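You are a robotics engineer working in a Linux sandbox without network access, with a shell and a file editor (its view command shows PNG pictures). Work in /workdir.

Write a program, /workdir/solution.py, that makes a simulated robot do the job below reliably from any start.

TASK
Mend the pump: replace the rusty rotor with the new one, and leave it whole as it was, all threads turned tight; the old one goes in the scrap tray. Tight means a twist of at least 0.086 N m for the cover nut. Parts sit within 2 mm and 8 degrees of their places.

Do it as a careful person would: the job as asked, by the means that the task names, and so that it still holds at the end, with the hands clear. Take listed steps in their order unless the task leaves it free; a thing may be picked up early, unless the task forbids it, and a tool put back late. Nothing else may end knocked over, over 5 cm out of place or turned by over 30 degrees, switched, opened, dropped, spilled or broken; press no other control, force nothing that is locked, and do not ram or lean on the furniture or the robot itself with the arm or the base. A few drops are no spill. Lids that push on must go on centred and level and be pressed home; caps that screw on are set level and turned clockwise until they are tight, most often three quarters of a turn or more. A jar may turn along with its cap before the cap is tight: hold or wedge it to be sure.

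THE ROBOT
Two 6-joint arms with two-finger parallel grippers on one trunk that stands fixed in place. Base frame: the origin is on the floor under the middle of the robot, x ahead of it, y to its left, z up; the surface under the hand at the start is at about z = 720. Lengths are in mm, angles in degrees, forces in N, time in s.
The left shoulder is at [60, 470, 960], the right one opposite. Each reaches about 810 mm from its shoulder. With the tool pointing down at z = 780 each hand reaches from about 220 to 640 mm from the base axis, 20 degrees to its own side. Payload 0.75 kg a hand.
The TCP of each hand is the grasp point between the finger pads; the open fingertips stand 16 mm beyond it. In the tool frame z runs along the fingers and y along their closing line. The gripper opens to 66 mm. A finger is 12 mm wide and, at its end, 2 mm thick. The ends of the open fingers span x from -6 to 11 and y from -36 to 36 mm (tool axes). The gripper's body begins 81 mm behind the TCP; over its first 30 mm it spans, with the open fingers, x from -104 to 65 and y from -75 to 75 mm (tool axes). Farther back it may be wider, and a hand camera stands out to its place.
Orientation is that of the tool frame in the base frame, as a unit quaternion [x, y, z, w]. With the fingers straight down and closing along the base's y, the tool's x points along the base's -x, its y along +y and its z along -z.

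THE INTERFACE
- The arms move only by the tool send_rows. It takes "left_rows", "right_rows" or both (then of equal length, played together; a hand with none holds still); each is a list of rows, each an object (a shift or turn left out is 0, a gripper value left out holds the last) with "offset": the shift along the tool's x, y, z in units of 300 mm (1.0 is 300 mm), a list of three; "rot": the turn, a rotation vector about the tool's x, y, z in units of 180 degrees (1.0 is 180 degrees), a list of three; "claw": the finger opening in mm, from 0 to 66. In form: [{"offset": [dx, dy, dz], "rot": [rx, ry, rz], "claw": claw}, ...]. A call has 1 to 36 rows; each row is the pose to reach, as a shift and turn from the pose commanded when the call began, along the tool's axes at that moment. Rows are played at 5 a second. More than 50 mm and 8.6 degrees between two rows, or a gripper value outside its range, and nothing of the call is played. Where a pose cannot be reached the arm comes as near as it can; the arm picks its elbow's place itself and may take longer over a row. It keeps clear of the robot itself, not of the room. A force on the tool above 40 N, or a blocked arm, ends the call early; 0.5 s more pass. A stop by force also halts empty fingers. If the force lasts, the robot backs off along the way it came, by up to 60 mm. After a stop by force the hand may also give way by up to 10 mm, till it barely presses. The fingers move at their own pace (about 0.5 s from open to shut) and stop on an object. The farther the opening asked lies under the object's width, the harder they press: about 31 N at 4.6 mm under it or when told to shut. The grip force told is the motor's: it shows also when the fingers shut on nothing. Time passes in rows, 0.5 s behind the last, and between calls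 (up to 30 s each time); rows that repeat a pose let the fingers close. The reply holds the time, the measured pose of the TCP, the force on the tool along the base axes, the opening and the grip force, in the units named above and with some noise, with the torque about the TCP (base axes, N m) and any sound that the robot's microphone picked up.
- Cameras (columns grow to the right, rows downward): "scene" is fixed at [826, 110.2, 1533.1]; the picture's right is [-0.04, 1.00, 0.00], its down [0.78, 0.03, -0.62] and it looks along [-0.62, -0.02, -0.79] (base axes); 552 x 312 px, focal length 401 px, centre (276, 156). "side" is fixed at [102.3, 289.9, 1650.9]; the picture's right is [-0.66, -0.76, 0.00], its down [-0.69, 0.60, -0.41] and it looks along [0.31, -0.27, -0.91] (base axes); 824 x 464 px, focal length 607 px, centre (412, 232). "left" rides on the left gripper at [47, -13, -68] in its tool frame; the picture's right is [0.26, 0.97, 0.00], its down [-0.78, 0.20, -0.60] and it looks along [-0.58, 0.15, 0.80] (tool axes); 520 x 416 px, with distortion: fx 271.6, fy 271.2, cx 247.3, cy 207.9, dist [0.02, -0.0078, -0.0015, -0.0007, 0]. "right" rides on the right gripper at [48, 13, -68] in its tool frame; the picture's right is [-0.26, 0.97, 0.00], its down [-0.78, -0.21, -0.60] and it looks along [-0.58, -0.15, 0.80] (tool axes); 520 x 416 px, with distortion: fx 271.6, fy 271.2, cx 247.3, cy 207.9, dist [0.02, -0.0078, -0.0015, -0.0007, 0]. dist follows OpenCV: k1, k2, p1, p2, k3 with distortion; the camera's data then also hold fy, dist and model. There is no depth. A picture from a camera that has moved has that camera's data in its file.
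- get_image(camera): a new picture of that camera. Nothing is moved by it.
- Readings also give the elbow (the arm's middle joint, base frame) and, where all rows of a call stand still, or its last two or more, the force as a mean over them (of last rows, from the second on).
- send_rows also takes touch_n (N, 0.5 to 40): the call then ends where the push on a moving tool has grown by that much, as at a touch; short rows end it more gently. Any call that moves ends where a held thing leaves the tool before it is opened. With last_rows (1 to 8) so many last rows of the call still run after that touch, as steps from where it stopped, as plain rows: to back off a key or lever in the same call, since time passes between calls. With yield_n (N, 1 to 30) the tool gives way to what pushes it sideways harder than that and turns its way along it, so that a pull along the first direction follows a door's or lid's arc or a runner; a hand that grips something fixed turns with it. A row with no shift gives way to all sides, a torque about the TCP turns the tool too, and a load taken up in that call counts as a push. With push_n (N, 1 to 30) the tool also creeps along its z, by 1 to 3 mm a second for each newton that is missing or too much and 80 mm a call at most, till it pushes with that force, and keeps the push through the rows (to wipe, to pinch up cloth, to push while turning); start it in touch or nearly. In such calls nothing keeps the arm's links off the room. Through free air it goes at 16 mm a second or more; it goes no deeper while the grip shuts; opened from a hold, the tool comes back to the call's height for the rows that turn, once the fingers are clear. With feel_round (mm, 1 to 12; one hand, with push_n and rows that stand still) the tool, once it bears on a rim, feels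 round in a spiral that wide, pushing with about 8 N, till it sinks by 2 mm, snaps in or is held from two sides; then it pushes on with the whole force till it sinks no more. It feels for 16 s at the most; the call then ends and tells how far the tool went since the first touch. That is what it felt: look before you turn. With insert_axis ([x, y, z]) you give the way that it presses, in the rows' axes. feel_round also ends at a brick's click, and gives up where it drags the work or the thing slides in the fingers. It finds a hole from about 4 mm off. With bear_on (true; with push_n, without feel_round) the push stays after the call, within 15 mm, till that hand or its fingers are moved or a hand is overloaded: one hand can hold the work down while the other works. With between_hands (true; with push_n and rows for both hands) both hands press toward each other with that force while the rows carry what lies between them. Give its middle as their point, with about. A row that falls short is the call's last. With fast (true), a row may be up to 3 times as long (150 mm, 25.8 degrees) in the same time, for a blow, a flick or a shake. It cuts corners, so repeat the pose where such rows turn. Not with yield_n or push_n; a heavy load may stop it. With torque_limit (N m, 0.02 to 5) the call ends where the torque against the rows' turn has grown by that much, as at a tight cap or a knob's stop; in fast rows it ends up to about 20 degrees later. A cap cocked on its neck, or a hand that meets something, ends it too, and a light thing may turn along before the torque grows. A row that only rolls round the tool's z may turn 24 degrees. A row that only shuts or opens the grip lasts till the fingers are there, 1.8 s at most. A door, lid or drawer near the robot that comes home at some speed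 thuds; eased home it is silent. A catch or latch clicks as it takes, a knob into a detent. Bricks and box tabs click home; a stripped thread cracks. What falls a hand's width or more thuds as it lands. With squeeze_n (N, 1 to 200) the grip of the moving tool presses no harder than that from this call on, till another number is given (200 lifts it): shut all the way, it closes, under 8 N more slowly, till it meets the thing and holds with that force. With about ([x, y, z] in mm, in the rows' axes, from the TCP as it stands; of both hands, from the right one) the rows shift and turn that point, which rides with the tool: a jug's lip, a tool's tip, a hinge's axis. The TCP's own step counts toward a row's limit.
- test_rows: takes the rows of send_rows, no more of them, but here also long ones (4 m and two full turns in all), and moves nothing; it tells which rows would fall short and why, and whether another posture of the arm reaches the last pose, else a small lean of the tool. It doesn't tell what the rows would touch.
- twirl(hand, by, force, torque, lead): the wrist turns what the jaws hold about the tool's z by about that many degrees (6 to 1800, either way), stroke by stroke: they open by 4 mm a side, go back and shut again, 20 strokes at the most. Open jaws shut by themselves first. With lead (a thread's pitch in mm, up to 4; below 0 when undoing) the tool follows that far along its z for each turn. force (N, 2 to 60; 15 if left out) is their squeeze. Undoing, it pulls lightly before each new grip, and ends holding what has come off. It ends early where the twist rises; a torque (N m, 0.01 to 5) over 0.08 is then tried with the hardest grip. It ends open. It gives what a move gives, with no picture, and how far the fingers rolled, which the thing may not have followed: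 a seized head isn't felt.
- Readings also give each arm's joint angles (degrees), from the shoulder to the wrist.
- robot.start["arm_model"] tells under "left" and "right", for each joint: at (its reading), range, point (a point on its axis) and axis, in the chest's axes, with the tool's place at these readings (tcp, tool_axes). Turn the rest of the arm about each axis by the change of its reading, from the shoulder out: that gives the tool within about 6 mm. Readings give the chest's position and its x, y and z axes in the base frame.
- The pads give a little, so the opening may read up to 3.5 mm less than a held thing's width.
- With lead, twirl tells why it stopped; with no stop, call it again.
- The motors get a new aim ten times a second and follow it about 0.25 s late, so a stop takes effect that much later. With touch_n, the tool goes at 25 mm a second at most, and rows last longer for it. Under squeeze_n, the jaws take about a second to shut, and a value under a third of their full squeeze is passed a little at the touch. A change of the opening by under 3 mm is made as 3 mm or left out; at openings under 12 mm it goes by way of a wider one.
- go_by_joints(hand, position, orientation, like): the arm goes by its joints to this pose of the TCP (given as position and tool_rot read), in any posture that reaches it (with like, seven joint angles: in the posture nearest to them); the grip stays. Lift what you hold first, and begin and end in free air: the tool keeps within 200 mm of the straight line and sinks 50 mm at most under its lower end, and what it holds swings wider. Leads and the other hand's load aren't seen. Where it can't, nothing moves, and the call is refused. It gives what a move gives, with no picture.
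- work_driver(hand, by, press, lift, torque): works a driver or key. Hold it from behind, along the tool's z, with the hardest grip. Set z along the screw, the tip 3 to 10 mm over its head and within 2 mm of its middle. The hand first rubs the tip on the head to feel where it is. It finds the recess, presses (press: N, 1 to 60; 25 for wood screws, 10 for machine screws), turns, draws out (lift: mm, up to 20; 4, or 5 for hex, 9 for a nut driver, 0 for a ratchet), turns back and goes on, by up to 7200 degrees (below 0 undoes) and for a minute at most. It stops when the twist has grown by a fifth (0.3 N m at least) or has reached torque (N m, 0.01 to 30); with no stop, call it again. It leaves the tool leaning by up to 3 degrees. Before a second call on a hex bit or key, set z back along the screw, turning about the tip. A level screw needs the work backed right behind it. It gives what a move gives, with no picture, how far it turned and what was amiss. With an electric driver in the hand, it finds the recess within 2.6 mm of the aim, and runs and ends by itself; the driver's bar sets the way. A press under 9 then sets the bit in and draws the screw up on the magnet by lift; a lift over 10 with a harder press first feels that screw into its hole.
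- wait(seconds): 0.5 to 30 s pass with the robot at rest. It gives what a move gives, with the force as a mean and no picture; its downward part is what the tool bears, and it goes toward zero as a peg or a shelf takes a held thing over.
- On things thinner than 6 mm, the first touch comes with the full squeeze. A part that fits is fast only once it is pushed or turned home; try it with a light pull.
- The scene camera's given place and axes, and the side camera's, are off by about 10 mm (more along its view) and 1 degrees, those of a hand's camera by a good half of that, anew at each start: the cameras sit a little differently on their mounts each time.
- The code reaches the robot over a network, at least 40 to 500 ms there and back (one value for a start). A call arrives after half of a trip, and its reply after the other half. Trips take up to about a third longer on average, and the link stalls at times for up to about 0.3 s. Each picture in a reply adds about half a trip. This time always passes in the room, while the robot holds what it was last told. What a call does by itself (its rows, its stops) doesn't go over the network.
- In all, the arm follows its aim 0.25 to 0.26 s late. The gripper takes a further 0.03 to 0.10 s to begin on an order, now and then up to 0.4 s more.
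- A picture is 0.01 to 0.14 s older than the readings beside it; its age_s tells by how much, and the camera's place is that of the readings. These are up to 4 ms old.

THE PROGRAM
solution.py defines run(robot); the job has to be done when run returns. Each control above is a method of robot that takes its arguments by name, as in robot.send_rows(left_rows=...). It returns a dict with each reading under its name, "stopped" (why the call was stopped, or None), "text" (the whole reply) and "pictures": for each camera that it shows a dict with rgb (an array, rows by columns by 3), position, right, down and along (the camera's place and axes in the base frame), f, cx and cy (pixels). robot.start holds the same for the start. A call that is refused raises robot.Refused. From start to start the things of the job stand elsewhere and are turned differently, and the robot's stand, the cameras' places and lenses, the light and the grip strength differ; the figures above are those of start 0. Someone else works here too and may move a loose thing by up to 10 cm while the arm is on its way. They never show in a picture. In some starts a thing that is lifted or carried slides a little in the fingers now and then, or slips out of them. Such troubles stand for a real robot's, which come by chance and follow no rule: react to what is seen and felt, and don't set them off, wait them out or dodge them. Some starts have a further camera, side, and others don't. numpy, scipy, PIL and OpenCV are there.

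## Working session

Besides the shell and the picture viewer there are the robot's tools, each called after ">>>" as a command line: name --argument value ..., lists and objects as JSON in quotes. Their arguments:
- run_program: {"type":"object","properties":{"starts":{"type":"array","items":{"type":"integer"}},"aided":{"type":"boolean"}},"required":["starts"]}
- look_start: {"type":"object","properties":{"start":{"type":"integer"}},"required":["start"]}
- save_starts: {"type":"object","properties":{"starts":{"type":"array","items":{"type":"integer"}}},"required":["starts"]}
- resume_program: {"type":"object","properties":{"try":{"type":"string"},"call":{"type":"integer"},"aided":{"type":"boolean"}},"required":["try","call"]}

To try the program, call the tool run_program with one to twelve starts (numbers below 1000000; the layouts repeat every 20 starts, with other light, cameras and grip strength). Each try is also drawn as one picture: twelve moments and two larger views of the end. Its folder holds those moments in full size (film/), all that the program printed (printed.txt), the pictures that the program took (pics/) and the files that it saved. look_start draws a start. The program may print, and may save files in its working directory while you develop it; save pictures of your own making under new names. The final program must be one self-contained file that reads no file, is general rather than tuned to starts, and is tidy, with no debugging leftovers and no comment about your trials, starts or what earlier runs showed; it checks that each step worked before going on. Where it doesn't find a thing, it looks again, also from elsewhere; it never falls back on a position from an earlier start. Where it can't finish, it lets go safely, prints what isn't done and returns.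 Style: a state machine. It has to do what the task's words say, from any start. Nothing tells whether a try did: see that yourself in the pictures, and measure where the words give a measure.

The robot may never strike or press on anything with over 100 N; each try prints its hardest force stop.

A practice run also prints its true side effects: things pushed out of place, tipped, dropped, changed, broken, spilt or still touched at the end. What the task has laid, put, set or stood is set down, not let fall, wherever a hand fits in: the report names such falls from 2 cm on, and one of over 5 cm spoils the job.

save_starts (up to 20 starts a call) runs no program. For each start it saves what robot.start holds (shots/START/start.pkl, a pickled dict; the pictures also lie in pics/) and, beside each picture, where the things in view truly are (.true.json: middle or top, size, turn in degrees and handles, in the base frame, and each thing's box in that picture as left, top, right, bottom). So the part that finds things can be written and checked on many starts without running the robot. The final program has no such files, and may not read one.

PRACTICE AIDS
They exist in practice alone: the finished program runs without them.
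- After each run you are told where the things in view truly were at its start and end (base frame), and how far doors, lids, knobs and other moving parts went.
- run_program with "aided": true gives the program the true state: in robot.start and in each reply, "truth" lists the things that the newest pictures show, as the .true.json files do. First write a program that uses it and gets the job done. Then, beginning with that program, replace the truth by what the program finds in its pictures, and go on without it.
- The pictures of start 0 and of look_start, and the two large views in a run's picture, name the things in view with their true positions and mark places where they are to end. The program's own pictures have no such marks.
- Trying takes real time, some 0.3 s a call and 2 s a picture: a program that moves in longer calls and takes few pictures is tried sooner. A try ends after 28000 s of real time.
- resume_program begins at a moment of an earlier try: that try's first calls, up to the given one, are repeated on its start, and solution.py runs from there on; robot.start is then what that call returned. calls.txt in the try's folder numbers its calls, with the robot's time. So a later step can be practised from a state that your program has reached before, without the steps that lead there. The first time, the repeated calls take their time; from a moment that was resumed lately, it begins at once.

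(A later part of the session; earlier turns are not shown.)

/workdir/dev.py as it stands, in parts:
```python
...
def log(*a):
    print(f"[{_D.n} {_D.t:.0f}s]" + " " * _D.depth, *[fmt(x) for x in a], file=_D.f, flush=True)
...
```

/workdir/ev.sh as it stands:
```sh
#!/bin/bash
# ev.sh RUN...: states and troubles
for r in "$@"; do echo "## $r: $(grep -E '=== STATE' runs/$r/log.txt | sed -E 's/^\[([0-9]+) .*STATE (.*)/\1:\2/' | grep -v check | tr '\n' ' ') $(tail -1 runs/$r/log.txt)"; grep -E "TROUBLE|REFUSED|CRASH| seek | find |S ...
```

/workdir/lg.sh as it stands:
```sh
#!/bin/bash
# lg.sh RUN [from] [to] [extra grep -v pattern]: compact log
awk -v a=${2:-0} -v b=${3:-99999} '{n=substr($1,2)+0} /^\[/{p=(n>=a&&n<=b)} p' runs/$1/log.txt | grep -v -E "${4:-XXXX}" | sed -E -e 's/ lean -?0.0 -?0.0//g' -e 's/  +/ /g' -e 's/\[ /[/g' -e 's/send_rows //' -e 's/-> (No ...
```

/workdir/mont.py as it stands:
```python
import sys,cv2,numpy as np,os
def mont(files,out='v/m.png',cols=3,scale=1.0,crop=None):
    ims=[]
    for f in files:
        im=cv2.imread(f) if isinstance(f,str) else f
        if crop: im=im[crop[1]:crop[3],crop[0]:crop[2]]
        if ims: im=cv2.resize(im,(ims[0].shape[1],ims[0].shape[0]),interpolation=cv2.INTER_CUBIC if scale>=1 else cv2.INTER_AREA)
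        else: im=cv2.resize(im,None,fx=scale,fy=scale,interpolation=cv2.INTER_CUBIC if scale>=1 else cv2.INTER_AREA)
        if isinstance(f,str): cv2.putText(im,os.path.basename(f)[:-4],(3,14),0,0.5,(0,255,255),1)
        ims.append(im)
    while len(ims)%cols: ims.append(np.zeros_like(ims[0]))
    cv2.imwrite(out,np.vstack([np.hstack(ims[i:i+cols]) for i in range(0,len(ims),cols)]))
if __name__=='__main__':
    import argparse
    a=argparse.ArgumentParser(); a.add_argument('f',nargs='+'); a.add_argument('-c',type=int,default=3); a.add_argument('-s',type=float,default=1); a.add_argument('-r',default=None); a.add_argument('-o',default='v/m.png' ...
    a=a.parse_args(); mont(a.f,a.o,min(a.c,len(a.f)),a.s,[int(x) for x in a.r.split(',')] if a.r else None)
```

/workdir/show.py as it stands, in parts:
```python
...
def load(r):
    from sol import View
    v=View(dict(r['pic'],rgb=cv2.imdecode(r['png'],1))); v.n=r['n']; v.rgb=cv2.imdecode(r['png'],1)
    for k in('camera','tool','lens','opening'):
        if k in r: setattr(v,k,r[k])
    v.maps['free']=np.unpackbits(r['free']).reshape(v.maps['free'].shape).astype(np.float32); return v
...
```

View /workdir/v/m.png

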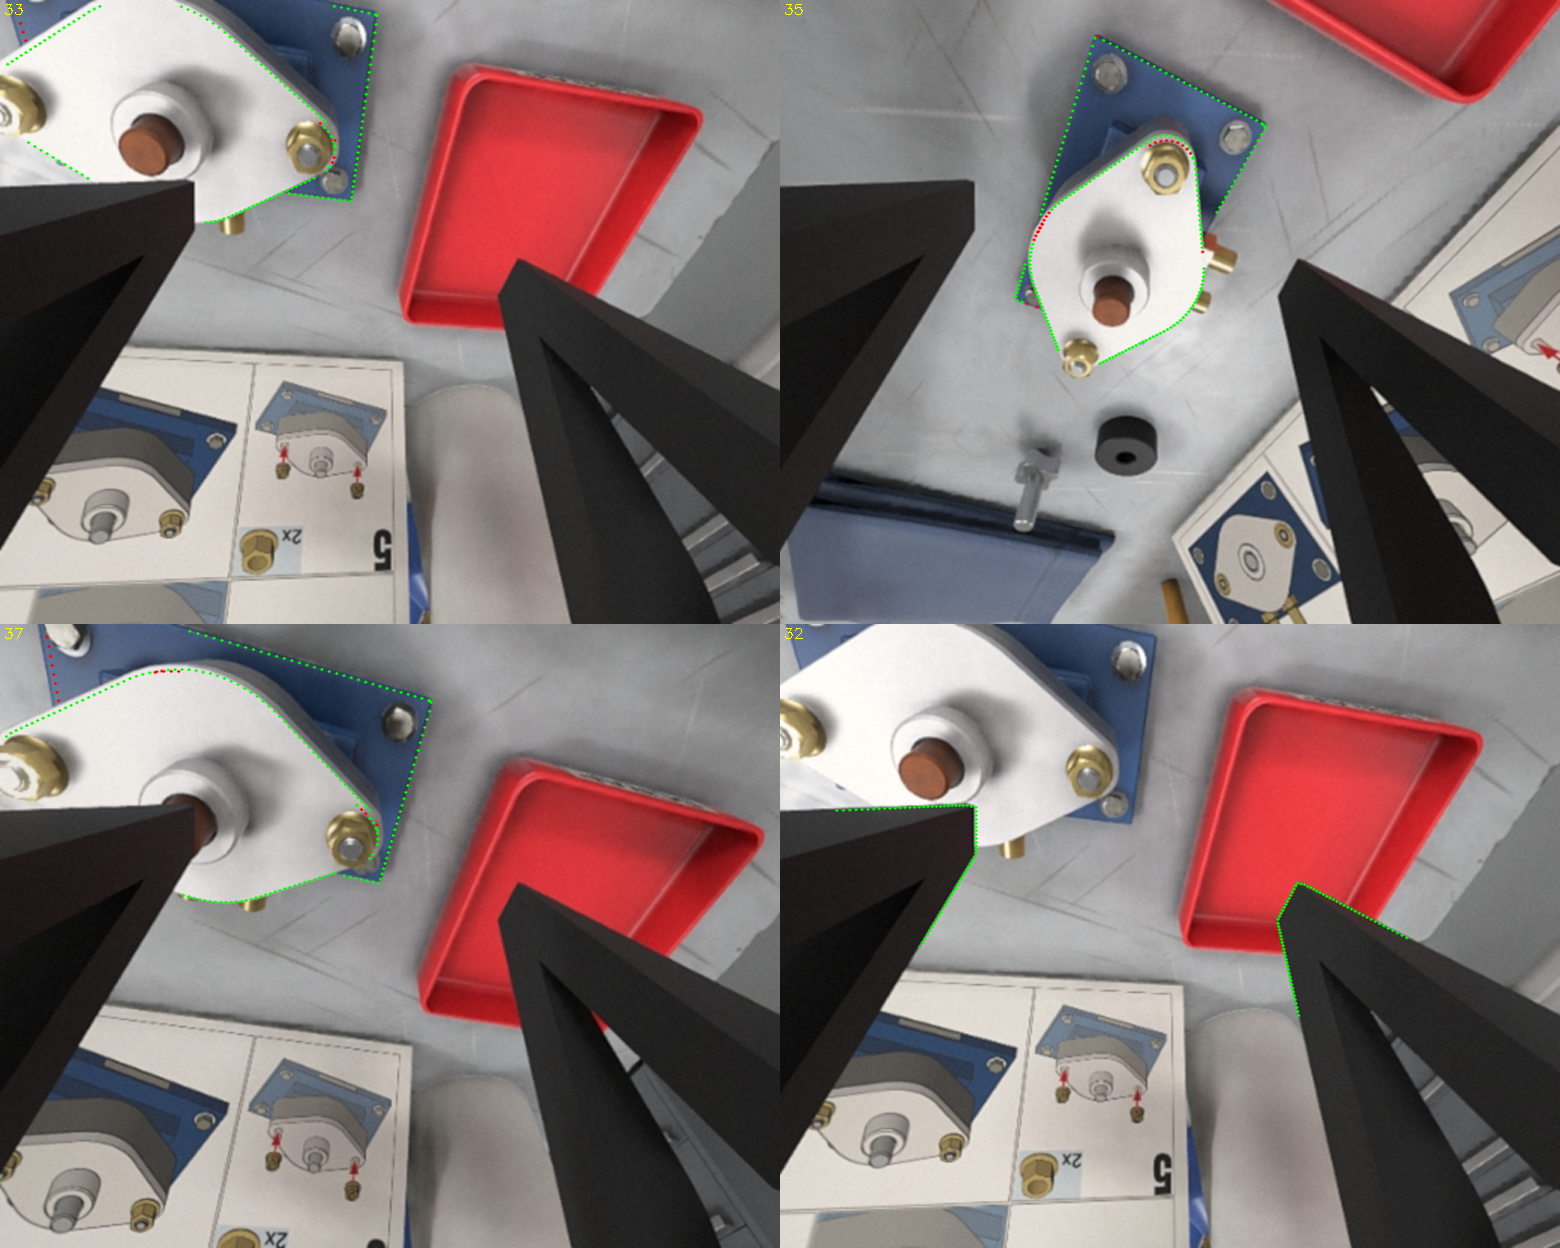

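```bash
cd /workdir; cat > t50.py <<'E'
import glob,re,collections
for d in sorted(glob.glob('runs/02[134579]_*')+glob.glob('runs/03*')):
    best=collections.OrderedDict()
    try: L=open(d+'/log.txt').read().split('\n')
    except: continue
    for l in L:
        m=re.match(r'\[(\d+) \d+s\] +fit \[view\d+\] (\d+) ([\d.]+)',l)
        if m:
            n,h,s=int(m[1]),int(m[2]),float(m[3])
            if n not in best or h*s>best[n][0]*best[n][1]: best[n]=(h,s)
    early=[(n,*v) for n,v in best.items() if n<=53 and v[0]>0]
    low=[f"{n}:{h}/{s}" for n,h,s in early if s<0.82]
    allv=[s for h,s in best.values() if h>50]
    if low: print(d[5:],' '.join(low),'| all<0.7: %d/%d'%(sum(s<0.7 for s in allv),len(allv)))
E
python t50.py
```

```text
021_start20 41:139/0.81 | all<0.7: 1/110
021_start21 23:129/0.8 41:85/0.52 43:241/0.79 45:181/0.78 | all<0.7: 1/86
021_start24 41:145/0.8 43:243/0.8 45:164/0.72 | all<0.7: 0/61
021_start28 41:110/0.76 45:229/0.8 | all<0.7: 0/88
021_start29 41:145/0.79 43:242/0.8 45:158/0.76 | all<0.7: 0/105
021_start32 41:138/0.76 45:181/0.78 | all<0.7: 7/106
021_start34 41:137/0.79 45:185/0.79 | all<0.7: 0/134
021_start35 19:92/0.76 45:217/0.81 | all<0.7: 0/105
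021_start36 23:133/0.8 45:176/0.76 | all<0.7: 0/85
021_start38 41:147/0.8 43:244/0.8 45:161/0.8 | all<0.7: 6/154
021_start39 41:96/0.73 45:231/0.8 | all<0.7: 0/89
023_start21 23:115/0.73 41:85/0.52 43:209/0.69 45:169/0.73 | all<0.7: 2/107
023_start24 41:148/0.8 43:240/0.79 45:161/0.7 | all<0.7: 0/105
023_start28 41:113/0.76 45:224/0.78 | all<0.7: 0/112
023_start36 45:180/0.78 | all<0.7: 0/108
023_start40 41:112/0.76 | all<0.7: 2/112
023_start42 41:154/0.79 45:203/0.78 | all<0.7: 18/278
023_start43 41:143/0.79 45:225/0.78 | all<0.7: 0/109
023_start45 19:137/0.81 43:241/0.79 45:173/0.79 | all<0.7: 0/108
023_start46 41:115/0.75 45:220/0.77 | all<0.7: 0/108
023_start50 23:105/0.72 41:189/0.78 | all<0.7: 1/106
023_start51 41:131/0.79 45:166/0.77 | all<0.7: 0/106
023_start59 41:77/0.7 45:229/0.81 | all<0.7: 0/105
024_start60 41:138/0.8 | all<0.7: 0/99
024_start61 41:135/0.79 45:169/0.79 | all<0.7: 1/78
024_start62 41:168/0.8 45:207/0.8 | all<0.7: 3/66
024_start63 41:154/0.81 45:232/0.8 | all<0.7: 0/77
024_start64 43:247/0.81 45:167/0.75 | all<0.7: 0/65
024_start67 41:100/0.72 45:224/0.79 | all<0.7: 0/76
024_start69 41:130/0.77 43:242/0.79 45:139/0.75 | all<0.7: 0/104
024_start72 41:191/0.8 45:208/0.8 | all<0.7: 23/94
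024_start73 23:151/0.75 41:94/0.68 43:241/0.79 | all<0.7: 1/91
024_start77 41:147/0.81 43:247/0.81 45:224/0.8 | all<0.7: 0/101
024_start78 41:121/0.77 45:158/0.8 | all<0.7: 0/66
025_start80 41:137/0.79 45:201/0.78 | all<0.7: 2/138
025_start81 41:149/0.81 | all<0.7: 0/96
025_start82 45:202/0.76 | all<0.7: 1/124
025_start83 41:122/0.78 | all<0.7: 0/89
025_start84 23:157/0.75 43:244/0.8 45:172/0.75 | all<0.7: 0/131
025_start85 41:116/0.8 43:245/0.81 | all<0.7: 8/134
025_start86 41:110/0.76 43:246/0.81 45:204/0.8 | all<0.7: 0/123
025_start87 23:131/0.78 41:103/0.74 45:229/0.8 | all<0.7: 4/168
027_start88 35:218/0.78 41:104/0.69 43:240/0.78 45:221/0.77 | all<0.7: 3/137
027_start89 41:145/0.81 | all<0.7: 0/104
027_start90 23:146/0.81 41:126/0.77 45:170/0.74 | all<0.7: 1/116
027_start91 41:137/0.78 43:242/0.8 45:200/0.77 | all<0.7: 0/125
027_start92 43:243/0.8 45:213/0.8 | all<0.7: 2/125
027_start93 41:109/0.73 45:213/0.8 | all<0.7: 2/178
027_start94 41:117/0.77 43:245/0.81 45:148/0.77 | all<0.7: 1/120
027_start95 45:212/0.8 | all<0.7: 1/111
027_start96 41:152/0.8 45:186/0.79 | all<0.7: 0/172
027_start98 41:131/0.79 45:156/0.81 | all<0.7: 4/492
030_start100 23:154/0.81 41:116/0.77 45:191/0.76 | all<0.7: 1/109
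030_start101 41:117/0.74 43:242/0.8 45:179/0.79 | all<0.7: 0/112
030_start102 41:178/0.81 45:207/0.75 | all<0.7: 0/107
030_start103 41:150/0.81 | all<0.7: 8/105
030_start104 23:156/0.77 41:188/0.8 43:241/0.79 45:227/0.81 | all<0.7: 0/116
030_start105 41:157/0.81 45:191/0.8 | all<0.7: 1/104
030_start106 41:140/0.79 45:230/0.8 | all<0.7: 0/108
030_start107 41:123/0.75 | all<0.7: 1/115
030_start108 41:103/0.74 45:229/0.81 | all<0.7: 0/105
030_start109 41:119/0.78 43:234/0.77 45:135/0.73 | all<0.7: 1/106
030_start110 41:158/0.76 45:188/0.77 | all<0.7: 1/106
030_start111 43:246/0.81 | all<0.7: 0/111
031_start113 45:187/0.79 | all<0.7: 0/119
031_start114 33:140/0.77 35:209/0.77 37:167/0.74 41:111/0.72 43:182/0.6 45:77/0.43 47:156/0.78 | all<0.7: 46/105
031_start115 45:222/0.8 | all<0.7: 5/107
031_start116 23:111/0.71 41:163/0.79 45:182/0.79 | all<0.7: 3/118
031_start117 45:204/0.8 | all<0.7: 1/126
031_start119 41:105/0.76 45:226/0.79 | all<0.7: 0/105
031_start120 41:124/0.78 45:232/0.81 | all<0.7: 4/202
031_start121 23:149/0.78 41:129/0.79 45:171/0.76 | all<0.7: 0/107
031_start122 41:186/0.8 45:236/0.81 | all<0.7: 1/111
031_start123 41:114/0.78 | all<0.7: 4/109
```

```bash
cd /workdir && ./ev.sh 031_start120 | head -1 | cut -c1-600; a=$(grep 'STATE fit_new' runs/031_start120/log.txt | head -1 | sed 's/^\[\([0-9]*\).*/\1/'); W=170 ./lg.sh 031_start120 $a $((a+62)) '\] +\. |travel|roll |look_round| fit \[|sight |move |route' | head -100
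```

```text
## 031_start120: 0:survey 53:take_nut_off 154:take_nut_off 256:take_cover_off 297:scrap_old_rotor 336:fit_new_rotor 372:recover 391:put_cover_on 449:recover 458:recover 475:clear_away 500:put_cover_on 557:recover 623:recover 745:turn_over 756:recover 766:turn_over 768:recover 786:turn_over 796:recover 814:turn_over 824:recover 842:put_cover_on 921:put_nut_on 1027:put_nut_on 1139:finish  [1141 2358s] END real 3573.89 cpu 571.35
[336 580s] posefit [view336] 217 0.94 <40.1 169.9 -0.5 yaw 0 lean -0.1 -0.7> scrap tray [0.04 0.15 -0.47 0.68 -0.07 0.18]
[336 580s] is_gone scrap tray [view330 view332 view334 view336] -> False
[336 580s] posefit [view336] 259 0.98 <-94.1 -131.9 -1.3 yaw 45 lean -0.1 -0.1> cover [-0.26 -0.08 -1.25 0.14 -0.15 -0.34]
[336 580s] is_gone cover [view330 view332 view334 view336] -> False
[336 580s] posefit [view336] 252 0.76 <41.2 174.8 3.9 yaw -47 lean -0.4 -0.2> rusty rotor [-0.75 1.29 -0.07 0.17 -0.39 -0.73]
[336 580s] is_gone rusty rotor [view330 view332 view334 view336] -> False
[336 580s] posefit [view336] 129 0.76 <97.1 -88.5 0.1 yaw -8 lean -0.0 0.8> new rotor [-0.05 -0.32 0.24 -0.78 -0.02 0.89]
[336 580s] is_gone new rotor [view330 view332 view334 view336] -> False
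[336 580s] posefit [view336] 155 0.71 <-83.9 99.9 -0.3 yaw 89 lean 0.0 -0.1> nut [-0.83 -0.95 -0.31 0.06 0.04 -3.44]
[336 580s] is_gone nut [view330 view332 view334 view336] -> False
[336 580s] posefit [view336] 144 0.59 <85.0 66.2 0.7 yaw 99 lean -0.2 -0.1> nut [-2.21 0.73 0.66 0.13 -0.21 3.21]
[336 580s] is_gone nut [view330 view332 view334 view336] -> False
[336 580s] check -> fit_new_rotor
[336 580s] === STATE fit_new_rotor
[336 580s] arrange new rotor [[<0.0 0.0 30.0 yaw 0> 0] [<0.0 0.0 30.0 yaw 90> 0] [<0.0 0.0 30.0 yaw 180> 0] [<0.0 0.0 30.0 yaw -90> 0]] True -> [right <0.2 0.4 52.6 yaw 6
[338 588s] park left -> None
[340 594s] posefit [view340] 17 0.17 <-0.1 3.2 54.0 yaw -37> [-0.12 -0.04 -0.01 0.01 -0. -0.65]
[340 594s] posefit [view340] 17 0.17 <-0.2 3.3 54.0 yaw -24> [-0.2 0.11 -0.01 -0. 0.01 3.16]
[340 594s] posefit [view340] 20 0.20 <-0.0 2.9 54.0 yaw -15> [-0.03 -0.25 -0.03 0. -0. 3.41]
[340 594s] posefit [view340] 74 0.74 <-0.1 2.9 54.0 yaw 0> [-0.1 -0.3 0.03 0.04 -0. 9.33]
[340 594s] posefit [view340] 79 0.79 <-0.1 2.9 54.0 yaw 1> [-0.12 -0.33 0.01 0.03 0.02 0.99]
[340 594s] posefit [view340] 79 0.79 <-0.1 2.9 54.0 yaw 1> [-0.12 -0.33 0.02 0.03 0.02 -7.86]
[340 594s] posefit [view340] 23 0.23 <-0.1 3.1 54.0 yaw 17> [-0.07 -0.08 -0.04 -0. 0.01 -1.15]
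[340 594s] posefit [view340] 15 0.15 <-0.2 3.2 54.0 yaw 28> [-0.22 -0. -0.03 0. 0. 0.81]
[342 597s] posefit [view342] 131 0.60 <97.6 -87.6 -0.1 yaw -10> new rotor [0.45 0.51 -0. -0. -0.01 13.84]
[342 597s] sight_loose new rotor view342 [12 8 5 3 2 2] -> True
[344 599s] posefit [view344] 126 0.59 <97.2 -87.9 -0.1 yaw -9> new rotor [-0.41 -0.23 -0. 0.01 -0. 0.95]
[344 599s] sight_loose new rotor view344 [6 4 2 2] -> True
[346 603s] posefit [view346] 117 0.55 <97.0 -87.4 -0.1 yaw -9> new rotor [-0.16 0.45 -0. -0.03 -0.02 0.79]
[346 603s] reach_for right new rotor <0.2 0.4 52.6 yaw 60 lean -5.0 -8.6 v> -> None
[347 605s] correct right <97.3 -87.1 52.5 yaw 51 lean -6.3 -7.8 v> at <97.8 -86.5 52.2 yaw 51 lean -6.4 -7.9 v> press -0.69
[347 605s] settle right <97.3 -87.1 52.5 yaw 51 lean -6.3 -7.8 v> 0.80 1.40 at <97.8 -86.5 52.2 yaw 51 lean -6.4 -7.9 v> press -0.69
[348 606s] grip right new rotor <0.2 0.4 52.6 yaw 60 lean -5.0 -8.6 v> -> None
[350 608s] TRUTH rotor [98. -87. 50.] y-99.0 t0
[350 608s] posefit [view350] 87 0.62 <97.5 -87.2 18.6 yaw -8 lean 0.7 0.8> new rotor [-0.66 -0.06 -0.56 -0. 1.07 -0.1 ]
[350 608s] sight_held right -> view350
[350 608s] take right new rotor <0.2 0.4 52.6 yaw 60 lean -5.0 -8.6 v> -> None
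[354 615s] TRUTH rotor [-1. -1. 91.] y-89.0 t1
[354 615s] posefit [view354] 89 0.64 <-1.5 -0.5 59.5 yaw 1 lean 0.3 -0.1> new rotor [-0.21 0.05 0.04 -0.13 -0.42 -0.1 ]
[354 615s] sight_held right -> view354
[356 618s] TRUTH rotor [-1. -2. 78.] y-89.0 t0
[356 618s] posefit [view356] 93 0.67 <-1.3 -1.8 46.7 yaw 1 lean 0.3 0.0> new rotor [-0.12 -0.1 -0.18 0.02 -0.37 0.35]
[356 618s] sight_held right -> view356
[357 620s] correct right <0.4 1.4 99.3 yaw 61 lean -5.5 -9.1 v> at <1.7 1.9 97.0 yaw 61 lean -5.8 -9.4 v> press -0.52
[358 621s] correct right <0.4 1.4 99.3 yaw 61 lean -5.5 -9.1 v> at <0.1 0.1 95.8 yaw 61 lean -5.7 -8.9 v> press -2.70
[359 622s] correct right <0.4 1.4 99.3 yaw 61 lean -5.5 -9.1 v> at <-0.1 1.3 99.6 yaw 61 lean -5.6 -9.1 v> press -2.81
[360 623s] correct right <0.4 1.4 99.3 yaw 61 lean -5.5 -9.1 v> at <0.3 2.2 99.9 yaw 61 lean -5.7 -9.4 v> press -2.50
[361 625s] correct right <0.4 1.4 99.3 yaw 61 lean -5.5 -9.1 v> at <0.5 1.5 99.0 yaw 61 lean -5.6 -9.4 v> press -2.41
[361 625s] settle right <0.4 1.4 99.3 yaw 61 lean -5.5 -9.1 v> 0.50 2 at <0.5 1.5 99.0 yaw 61 lean -5.6 -9.4 v> press -2.41
[362 626s] correct right <0.4 1.4 96.0 yaw 61 lean -5.5 -9.1 v> 0.00 at <0.5 2.3 96.8 yaw 61 lean -5.5 -9.2 v> press -0.35
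[363 627s] correct right <0.4 1.4 95.3 yaw 61 lean -5.5 -9.1 v> 0.00 at <0.3 1.5 90.8 yaw 61 lean -5.5 -9.2 v> press -0.30
[364 628s] correct right <0.4 1.4 87.8 yaw 61 lean -5.5 -9.1 v> 0.00 at <0.5 1.8 86.4 yaw 61 lean -5.5 -9.1 v> press -0.40
[365 630s] correct right <0.4 1.4 83.4 yaw 61 lean -5.5 -9.1 v> 0.00 at <0.5 1.6 85.3 yaw 62 lean -5.4 -9.0 v> press 0.10
[366 631s] correct right <0.4 1.4 82.3 yaw 61 lean -5.5 -9.1 v> 0.00 at <0.9 2.3 85.2 yaw 62 lean -5.6 -9.2 v> press 0.30
[367 632s] correct right <0.4 1.4 83.7 yaw 61 lean -5.5 -9.1 v> 0.25 at <0.9 2.2 85.1 yaw 61 lean -5.5 -9.2 v> press 0.58
[367 632s] lower right <0.4 1.4 78.8 yaw 61 lean -5.5 -9.1 v> at <0.9 2.2 85.1 yaw 61 lean -5.5 -9.2 v> press 0.58
[368 632s] TRUTH outer rotor ring [0. 3. 47.] y-88.0 t0; rotor [0. 0. 61.] y-87.0 t0
[368 632s] posefit [view368] 82 0.74 <0.5 0.7 30.5 yaw 2 lean -1.2 -1.6> new rotor [0.28 0.03 1.94 0.06 -1.87 -1.28]
[368 632s] sight_held right -> view368
[368 632s] insert right <0.0 0.0 30.0 yaw 1> 14 2.50 2.50 -> None
[369 634s] relax right at <-0.5 3.2 85.3 yaw 62 lean -5.6 -9.4 v> press -1.25
[371 638s] let_go right -> None
[372 638s] TRUTH outer rotor ring [0. 3. 48.] y-86.0 t3; rotor [-1. 2. 63.] y-79.0 t4
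[372 638s] posefit [view372] 53 0.32 <0.1 -0.3 30.3 yaw 1> new rotor [0.1 -0.26 0.33 0.01 0.03 0.1 ]
[372 638s] note_seated new rotor -> None
[372 638s] leave_seated right <0.0 0.0 30.0 yaw 1> TROUBLE the new rotor doesn't sit right
[372 638s] fit_new_rotor TROUBLE the new rotor doesn't sit right
[372 638s] === STATE recover
[374 642s] recover -> check
[374 642s] === STATE check
[383 653s] posefit [view383] 135 0.89 <40.3 169.7 -0.1 yaw -0 lean -0.1 -0.2> scrap tray [0.28 -0.09 -0.09 0.23 -0.1 -0.08]
[383 653s] is_gone scrap tray [view377 view379 view381 view383] -> False
[383 653s] posefit [view383] 348 0.99 <-94.1 -132.1 -1.3 yaw 45 lean -0.2 0.0> cover [-0.29 -0.34 -1.23 -0.02 -0.17 -0.16]
[383 653s] is_gone cover [view377 view379 view381 view383] -> False
[383 653s] posefit [view383] 128 0.73 <41.2 174.3 3.9 yaw -48 lean -0.5 0.0> rusty rotor [-0.66 0.86 -0.13 -0.05 -0.46 -1.22]
[383 653s] is_gone rusty rotor [view377 view379 view381 view383] -> False
[383 653s] posefit [view383] 296 0.68 <-84.1 100.8 -1.0 yaw 89 lean 0.2 -0.1> nut [-1.05 -0.06 -0.93 0.14 0.16 -3.38]
[383 653s] is_gone nut [view377 view379 view381 view383] -> False
[383 653s] posefit [view383] 145 0.58 <85.4 67.0 -0.7 yaw 98 lean -0.1 -0.1> nut [-1.84 1.44 -0.72 0.09 -0.11 1.67]
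[383 653s] is_gone nut [view377 view379 view381 view383] -> False
[383 653s] posefit [view383] 511 0.81 <-0.4 0.1 31.6 yaw 11 lean -0.7 2.7> new rotor [-0.08 0.01 1.59 -2.68 -0.57 6.5 ]
[383 653s] posefit [view383] 377 0.57 <-0.6 0.9 33.0 yaw 13> new rotor [-0.64 0.93 -0.03 -0. 0. -2.47]
[383 653s] posefit [view383] 521 0.79 <-0.3 -0.0 31.5 yaw 11 lean -0.8 3.1> new rotor [0.34 -0.96 -1.44 -3.07 -0.87 -1.74]
[383 653s] posefit [view383] 517 0.82 <-0.4 0.1 31.6 yaw 11 lean -0.7 2.8> new rotor [-0.03 0.07 0.62 -2.83 -0.54 8.07]
[383 653s] posefit [view383] 358 0.56 <0.1 -3.5 31.8 yaw 91 lean -1.1 6.2> new rotor [0.07 -3.7 1.81 -6.24 -0.56 10.87]
[383 653s] posefit [view383] 114 0.66 <-9.5 2.9 -5.4 yaw 40 lean -2.1 -2.8> new rotor [1.9 3.51 -5.42 2.77 -2.11 -0.37]
[383 653s] posefit [view383] 89 0.52 <-10.9 -1.0 -0.0 yaw 41> new rotor [0.31 -0.09 -0. 0. 0. 0.53]
[383 653s] posefit [view383] 113 0.66 <-7.9 2.5 -5.4 yaw 40 lean -3.5 -2.3> new rotor [2.98 3.47 -5.36 2.35 -3.53 -1.01]
[383 653s] posefit [view383] 126 0.56 <-95.1 -127.4 0.0 yaw 29 lean 5.1 -5.7> new rotor [-2.13 2.67 0.03 5.62 5.23 -1.62]
[383 653s] posefit [view383] 130 0.58 <-95.4 -127.3 -0.1 yaw 29 lean 5.7 -6.2> new rotor [-2. 2.32 -0.09 6.18 5.81 -0.97]
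[383 653s] find new rotor [view377 view379 view381 view383] -> True
[391 679s] posefit [view391] 478 0.76 <-0.4 -0.0 31.4 yaw 11 lean -0.7 2.9> new rotor [0.24 -0.33 0.45 -2.93 -0.66 4.69]
[391 679s] posefit [view391] 360 0.57 <-0.7 1.0 31.0 yaw 13> new rotor [-0.65 1. 0.01 0.01 0.01 -2.46]
[391 679s] posefit [view391] 502 0.81 <-0.3 -0.1 31.2 yaw 11 lean -0.9 3.4> new rotor [0.36 -1.13 0.16 -3.37 -1. -1.58]
[391 679s] posefit [view391] 480 0.77 <-0.4 0.0 31.6 yaw 11 lean -0.7 2.7> new rotor [-0.04 0.1 0.66 -2.72 -0.55 8.46]
[391 679s] posefit [view391] 333 0.53 <0.5 -4.5 31.4 yaw 89 lean -1.6 7.5> new rotor [0.59 -4.78 1.39 -7.62 -1.06 8.53]
[391 679s] posefit [view391] 87 0.51 <-11.0 -0.9 -0.0 yaw 47> new rotor [0.31 -0.1 -0. 0. 0. 0.82]
[391 679s] posefit [view391] 99 0.58 <-8.7 3.3 -4.9 yaw 46 lean -2.8 -3.1> new rotor [2.33 4.18 -4.94 3.17 -2.72 -1.27]
[391 679s] posefit [view391] 102 0.59 <-7.1 2.9 -4.9 yaw 39 lean -4.3 -2.7> new rotor [4.03 3.81 -4.92 2.77 -4.3 -0.81]
[391 679s] posefit [view391] 61 0.56 <2.7 22.8 3.2 yaw 34 lean -0.6 -0.3> new rotor [0.69 0.62 3.16 0.29 -0.63 -0.66]
```

```bash
cd /workdir && W=190 ./lg.sh 031_start120 363 372 'travel|roll |look_round|sight |route|posefit' ; echo; grep TRUTH runs/031_start120/log.txt | awk '{n=substr($1,2)+0} n>=368&&n<=925' | sed -E 's/  +/ /g; s/\[ /[/g' | cut -c1-170 | head -60
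```

```text
[363 627s] . right [371.3, 70.5, 813.1] F [3.6, 5.8, -0.1] T [-0.05, 0.05, -0.02] w 12.90 33.10
[363 627s] correct right <0.4 1.4 95.3 yaw 61 lean -5.5 -9.1 v> 0.00 at <0.3 1.5 90.8 yaw 61 lean -5.5 -9.2 v> press -0.30
[364 628s] . right [371.6, 70.9, 808.6] F [-6.4, -9.7, -0.9] T [0.11, -0.07, 0.0] w 12.90 32.70
[364 628s] correct right <0.4 1.4 87.8 yaw 61 lean -5.5 -9.1 v> 0.00 at <0.5 1.8 86.4 yaw 61 lean -5.5 -9.1 v> press -0.40
[365 630s] . right [371.5, 70.7, 807.6] F [-1.8, -2.8, 5.4] T [-0.13, 0.26, -0.02] w 12.90 32.90
[365 630s] correct right <0.4 1.4 83.4 yaw 61 lean -5.5 -9.1 v> 0.00 at <0.5 1.6 85.3 yaw 62 lean -5.4 -9.0 v> press 0.10
[366 631s] . right [372.0, 71.4, 807.4] F [0.2, 0.4, 9.9] T [-0.25, 0.23, 0.01] w 12.90 33.00
[366 631s] correct right <0.4 1.4 82.3 yaw 61 lean -5.5 -9.1 v> 0.00 at <0.9 2.3 85.2 yaw 62 lean -5.6 -9.2 v> press 0.30
[367 632s] . right [372.0, 71.3, 807.3] F [2.5, 4.4, 10.8] T [-0.04, 0.19, 0.04] w 12.90 33.50
[367 632s] correct right <0.4 1.4 83.7 yaw 61 lean -5.5 -9.1 v> 0.25 at <0.9 2.2 85.1 yaw 61 lean -5.5 -9.2 v> press 0.58
[367 632s] lower right <0.4 1.4 78.8 yaw 61 lean -5.5 -9.1 v> at <0.9 2.2 85.1 yaw 61 lean -5.5 -9.2 v> press 0.58
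[368 632s] TRUTH outer rotor ring [0. 3. 47.] y-88.0 t0; rotor [0. 0. 61.] y-87.0 t0
[368 632s] fit [view368] 97 0.91 [-0.06 -0.23 0.16 -0.02 -0.01 -0.01]
[368 632s] sight_held right -> view368
[368 632s] insert right <0.0 0.0 30.0 yaw 1> 14 2.50 2.50 -> None
[369 634s] . right [370.7, 72.5, 807.4] F [1.0, 0.9, 2.1] T [-0.1, -0.31, 0.21] w 12.90 32.80
[369 634s] relax right at <-0.5 3.2 85.3 yaw 62 lean -5.6 -9.4 v> press -1.25
[370 636s] . right [371.9, 72.5, 811.3] F [-4.3, -5.9, -0.5] T [0.17, -0.12, 0.03] w 27.40 0.00
[371 638s] . right [371.9, 72.3, 848.2] F [-1.0, -0.9, -2.7] T [0.13, -0.11, 0.0] w 27.40 0.10
[371 638s] move right <0.8 3.3 124.2 yaw 62 lean -5.6 -9.3 v> 4 at <1.2 3.4 126.1 yaw 62 lean -5.8 -9.5 v> press -2.39
[371 638s] let_go right -> None
[372 638s] TRUTH outer rotor ring [0. 3. 48.] y-86.0 t3; rotor [-1. 2. 63.] y-79.0 t4
[372 638s] fit [view372] 130 0.90 [-0.19 -0.08 0.25 0.02 0.02 0.02]
[372 638s] note_seated new rotor -> None
[372 638s] leave_seated right <0.0 0.0 30.0 yaw 1> TROUBLE the new rotor doesn't sit right
[372 638s] fit_new_rotor TROUBLE the new rotor doesn't sit right
[372 638s] === STATE recover

[368 632s] TRUTH outer rotor ring [0. 3. 47.] y-88.0 t0; rotor [0. 0. 61.] y-87.0 t0
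[372 638s] TRUTH outer rotor ring [0. 3. 48.] y-86.0 t3; rotor [-1. 2. 63.] y-79.0 t4
[407 716s] TRUTH pump cover [-95. -131. 28.] y-45.0 t0
[410 723s] TRUTH pump cover [0. 1. 120.] y-90.0 t0
[412 725s] TRUTH pump cover [0. 1. 109.] y-90.0 t0
[416 730s] TRUTH outer rotor ring [0. 3. 48.] y-86.0 t2; rotor [-1. 2. 63.] y-78.0 t4; pump cover [0. 1. 105.] y-90.0 t0
[420 737s] TRUTH outer rotor ring [0. 3. 48.] y-85.0 t2; rotor [-1. 2. 62.] y-78.0 t5; pump cover [0. 0. 105.] y-90.0 t1
[424 743s] TRUTH pump cover [-1. 0. 104.] y-90.0 t4
[433 756s] TRUTH outer rotor ring [0. 3. 49.] y-85.0 t0; rotor [0. 0. 62.] y-79.0 t1; pump cover [0. 0. 97.] y-90.0 t4
[445 772s] TRUTH outer rotor ring [0. 3. 48.] y-85.0 t0; rotor [0. 1. 61.] y-79.0 t1; pump cover [0. 1. 84.] y-90.0 t1
[449 779s] TRUTH pump cover [0. 1. 83.] y-90.0 t2
[469 816s] TRUTH outer rotor ring [0. 3. 49.] y-85.0 t2; rotor [-1. 1. 63.] y-78.0 t3; pump cover [4. -1. 149.] y169.0 t9
[471 818s] TRUTH pump cover [2. 2. 149.] y-101.0 t9
[473 820s] TRUTH pump cover [-1. 0. 150.] y-11.0 t9
[475 823s] TRUTH pump cover [1. -4. 150.] y79.0 t9
[479 832s] TRUTH pump cover [-101. 174. 37.] y41.0 t4
[481 834s] TRUTH pump cover [-102. 173. 22.] y44.0 t2
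[487 842s] TRUTH pump cover [-102. 171. 12.] y43.0 t0
[491 848s] TRUTH pump cover [-101. 171. 12.] y43.0 t0
[514 885s] TRUTH pump cover [-100. 170. 31.] y43.0 t0
[518 894s] TRUTH pump cover [1. 1. 118.] y-96.0 t0
[520 896s] TRUTH pump cover [0. 1. 109.] y-92.0 t1
[525 902s] TRUTH outer rotor ring [0. 3. 48.] y-85.0 t2; rotor [-2. 2. 63.] y-78.0 t5; pump cover [0. 0. 105.] y-90.0 t0
[529 908s] TRUTH rotor [-2. 2. 62.] y-78.0 t5; pump cover [1. 0. 105.] y-90.0 t1
[533 915s] TRUTH rotor [-2. 1. 62.] y-77.0 t5; pump cover [0. 0. 104.] y-91.0 t3
[549 936s] TRUTH outer rotor ring [0. 3. 48.] y-85.0 t0; rotor [0. 1. 62.] y-78.0 t2; pump cover [0. 1. 98.] y-96.0 t5
[553 943s] TRUTH rotor [0. 1. 61.] y-78.0 t1; pump cover [0. 0. 94.] y-97.0 t4
[557 950s] TRUTH rotor [-1. 1. 61.] y-78.0 t1; pump cover [-1. 0. 94.] y-98.0 t4
[568 969s] TRUTH outer rotor ring [0. 3. 48.] y-85.0 t1; rotor [-1. 1. 62.] y-77.0 t2; pump cover [4. 1. 154.] y159.0 t6
[570 971s] TRUTH pump cover [1. 4. 154.] y-112.0 t6
[572 974s] TRUTH pump cover [-3. 0. 154.] y-22.0 t6
[574 976s] TRUTH pump cover [0. -4. 154.] y68.0 t6
[576 995s] TRUTH pump cover [31. 57. 149.] y76.0 t6
[578 998s] TRUTH pump cover [28. 62. 149.] y-13.0 t6
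[580 1000s] TRUTH pump cover [31. 66. 150.] y-104.0 t6
[582 1003s] TRUTH pump cover [35. 62. 150.] y167.0 t6
[584 1005s] TRUTH pump cover [90. 66. 143.] y171.0 t6
[586 1008s] TRUTH pump cover [87. 69. 143.] y-100.0 t6
[588 1010s] TRUTH pump cover [84. 65. 143.] y-9.0 t7
[590 1013s] TRUTH pump cover [88. 62. 143.] y81.0 t6
[592 1036s] TRUTH pump cover [36. -69. 149.] y68.0 t6
[594 1038s] TRUTH pump cover [33. -67. 149.] y-22.0 t6
[596 1041s] TRUTH pump cover [36. -62. 140.] y-112.0 t5
[598 1043s] TRUTH pump cover [39. -67. 138.] y157.0 t5
[600 1047s] TRUTH pump cover [-47. -112. 167.] y148.0 t5
[602 1049s] TRUTH pump cover [-50. -108. 168.] y-122.0 t5
[604 1052s] TRUTH pump cover [-55. -110. 165.] y-32.0 t6
[606 1054s] TRUTH pump cover [-53. -115. 165.] y58.0 t5
[608 1085s] TRUTH pump cover [34. -69. 142.] y68.0 t5
[610 1088s] TRUTH pump cover [32. -66. 141.] y-22.0 t5
[612 1090s] TRUTH pump cover [36. -62. 141.] y-112.0 t5
[614 1092s] TRUTH pump cover [40. -66. 138.] y158.0 t5
[616 1098s] TRUTH pump cover [-27. 150. 163.] y169.0 t4
[618 1100s] TRUTH pump cover [-30. 155. 164.] y-102.0 t4
[620 1103s] TRUTH pump cover [-34. 151. 164.] y-11.0 t5
[622 1105s] TRUTH pump cover [-30. 148. 164.] y79.0 t5
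[628 1142s] TRUTH pump cover [53. 86. 36.] y77.0 t15
[662 1247s] TRUTH outer rotor ring [0. 3. 48.] y-85.0 t1
[698 1377s] TRUTH outer rotor ring [0. 3. 48.] y-85.0 t1
[753 1571s] TRUTH pump cover [58. 80. 35.] y77.0 t14
```

```bash
cd /workdir && python show.py 031_start120 356 368 372 377 379 381 -c 3 -s 1.6 -r 60,0,380,260 -n
```

```text
(no output)
```

View /workdir/v/m.png

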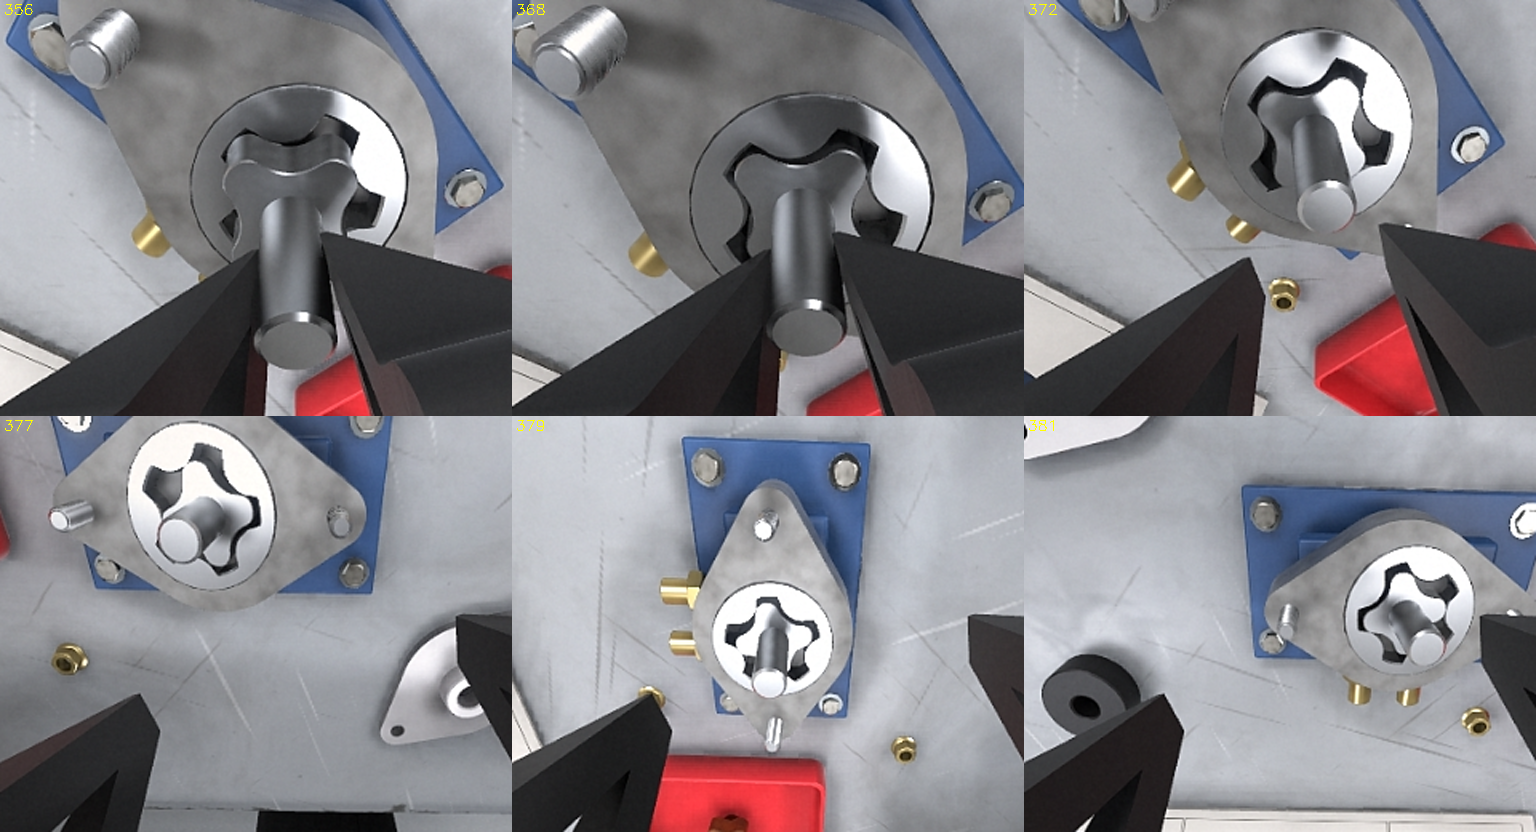

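```bash
cd /workdir; cat > t51.py <<'E'
import glob,re,pickle,numpy as np
rows=[]
for d in sorted(glob.glob('runs/02[1357]_*')+glob.glob('runs/03*')):
    M=pickle.load(open(d+'/moves.pkl','rb'))
    for a,b,c in zip(M,M[1:],M[2:]):
        if b['held'] and b['rows']==1 and not c['held'] and c['rows']==3 and c['w']>b['w']+4 and b['held']!='nut':
            d1=b['J']@(b['q']-b['before']); d2=c['J']@(c['q']-c['before'])
            rows.append((d[5:],b['n'],b['held'],b['arm'],b['q'][2],d1,d2,a['F'][2],b['F'][2],c['q']-c['before'],b['known']))
np.set_printoptions(precision=1,suppress=True,linewidth=200)
E=np.array([r[4] for r in rows]); D1=np.array([r[5] for r in rows]); D2=np.array([r[6] for r in rows]); F=np.array([r[7:9] for r in rows])
for lo,hi in((20,40),(40,50),(50,60),(60,80),(80,100),(100,170)):
    k=(E>=lo)&(E<hi)
    if k.any(): print(lo,hi,k.sum(),'relax xy',np.percentile(np.hypot(*D1[k,:2].T),[50,90,100]),'z',np.percentile(D1[k,2],[0,50,100]),'| jaws xy',np.percentile(np.hypot(*D2[k,:2].T),[50,90,100]),'z',np.percentile(D2[k,2],[0,10,50,90,100]),'F',np.median(F[k],0))
for r in rows:
    if r[6][2]>2 or np.hypot(*r[5][:2])>2: print(*r[:4],round(r[4]),r[5],r[6],r[7:9],r[9],r[10])
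E
python t51.py
```

```text
20 40 4 relax xy [0.4 1.4 1.8] z [0.1 0.8 3.4] | jaws xy [1.  1.7 2. ] z [-0.4 -0.2  0.7  3.1  3.9] F [13.1 -1.5]
40 50 49 relax xy [0.2 0.5 1.8] z [-0.2  0.1  4. ] | jaws xy [0.3 1.6 1.8] z [-1.  -0.2  0.2  1.6  2.5] F [ 9.6 -0.9]
50 60 32 relax xy [0.2 0.5 1.2] z [-0.2  0.1  1.9] | jaws xy [0.3 0.8 0.8] z [-1.  -0.1  0.1  0.3  1.4] F [11.  -0.9]
60 80 46 relax xy [0.2 0.4 1. ] z [-0.4  0.1  1.4] | jaws xy [0.3 0.9 1.7] z [-1.8 -0.1  0.1  0.2  0.5] F [ 9.4 -0.9]
80 100 54 relax xy [0.2 0.7 1. ] z [-0.4  0.1  1. ] | jaws xy [0.5 1.  1.6] z [-0.8 -0.1  0.2  0.4  1. ] F [ 9.9 -1.2]
100 170 70 relax xy [0.2 0.5 1.2] z [-0.3  0.1  0.5] | jaws xy [0.5 1.  2.4] z [-0.7 -0.   0.2  0.4  1.2] F [10.  -0.2]
021_start35 438 cover right 42 [-0.   0.3  2.1 -0.1 -0.   0. ] [ 1.2  1.3  2.3  0.3 -0.2 -0. ] (10.7, -2.6) [-0.   0.  -0.5 -0.   0.1 -0. ] True
030_start100 303 cover left 47 [-0.1  0.2  0.   0.   0.1  0. ] [ 0.2 -1.6  2.5 -0.2  0.   0.1] (9.1, -1.4) [ 0.  -0.  -0.5  0.1  0.3  0. ] True
031_start112 562 cover right 49 [-0.1  0.4  2.  -0.1 -0.   0. ] [ 1.   1.2  2.   0.2 -0.2  0. ] (6.9, -1.7) [ 0.   0.  -0.4 -0.   0.1  0. ] True
031_start120 369 new rotor right 38 [-1.3  1.3  0.1  0.1 -0.2  0.9] [ 1.2 -0.   3.9  0.   0.1 -0.6] (10.8, 2.1) [-0.1 -0.  -0.8 -0.   0.8  0.5] True
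```

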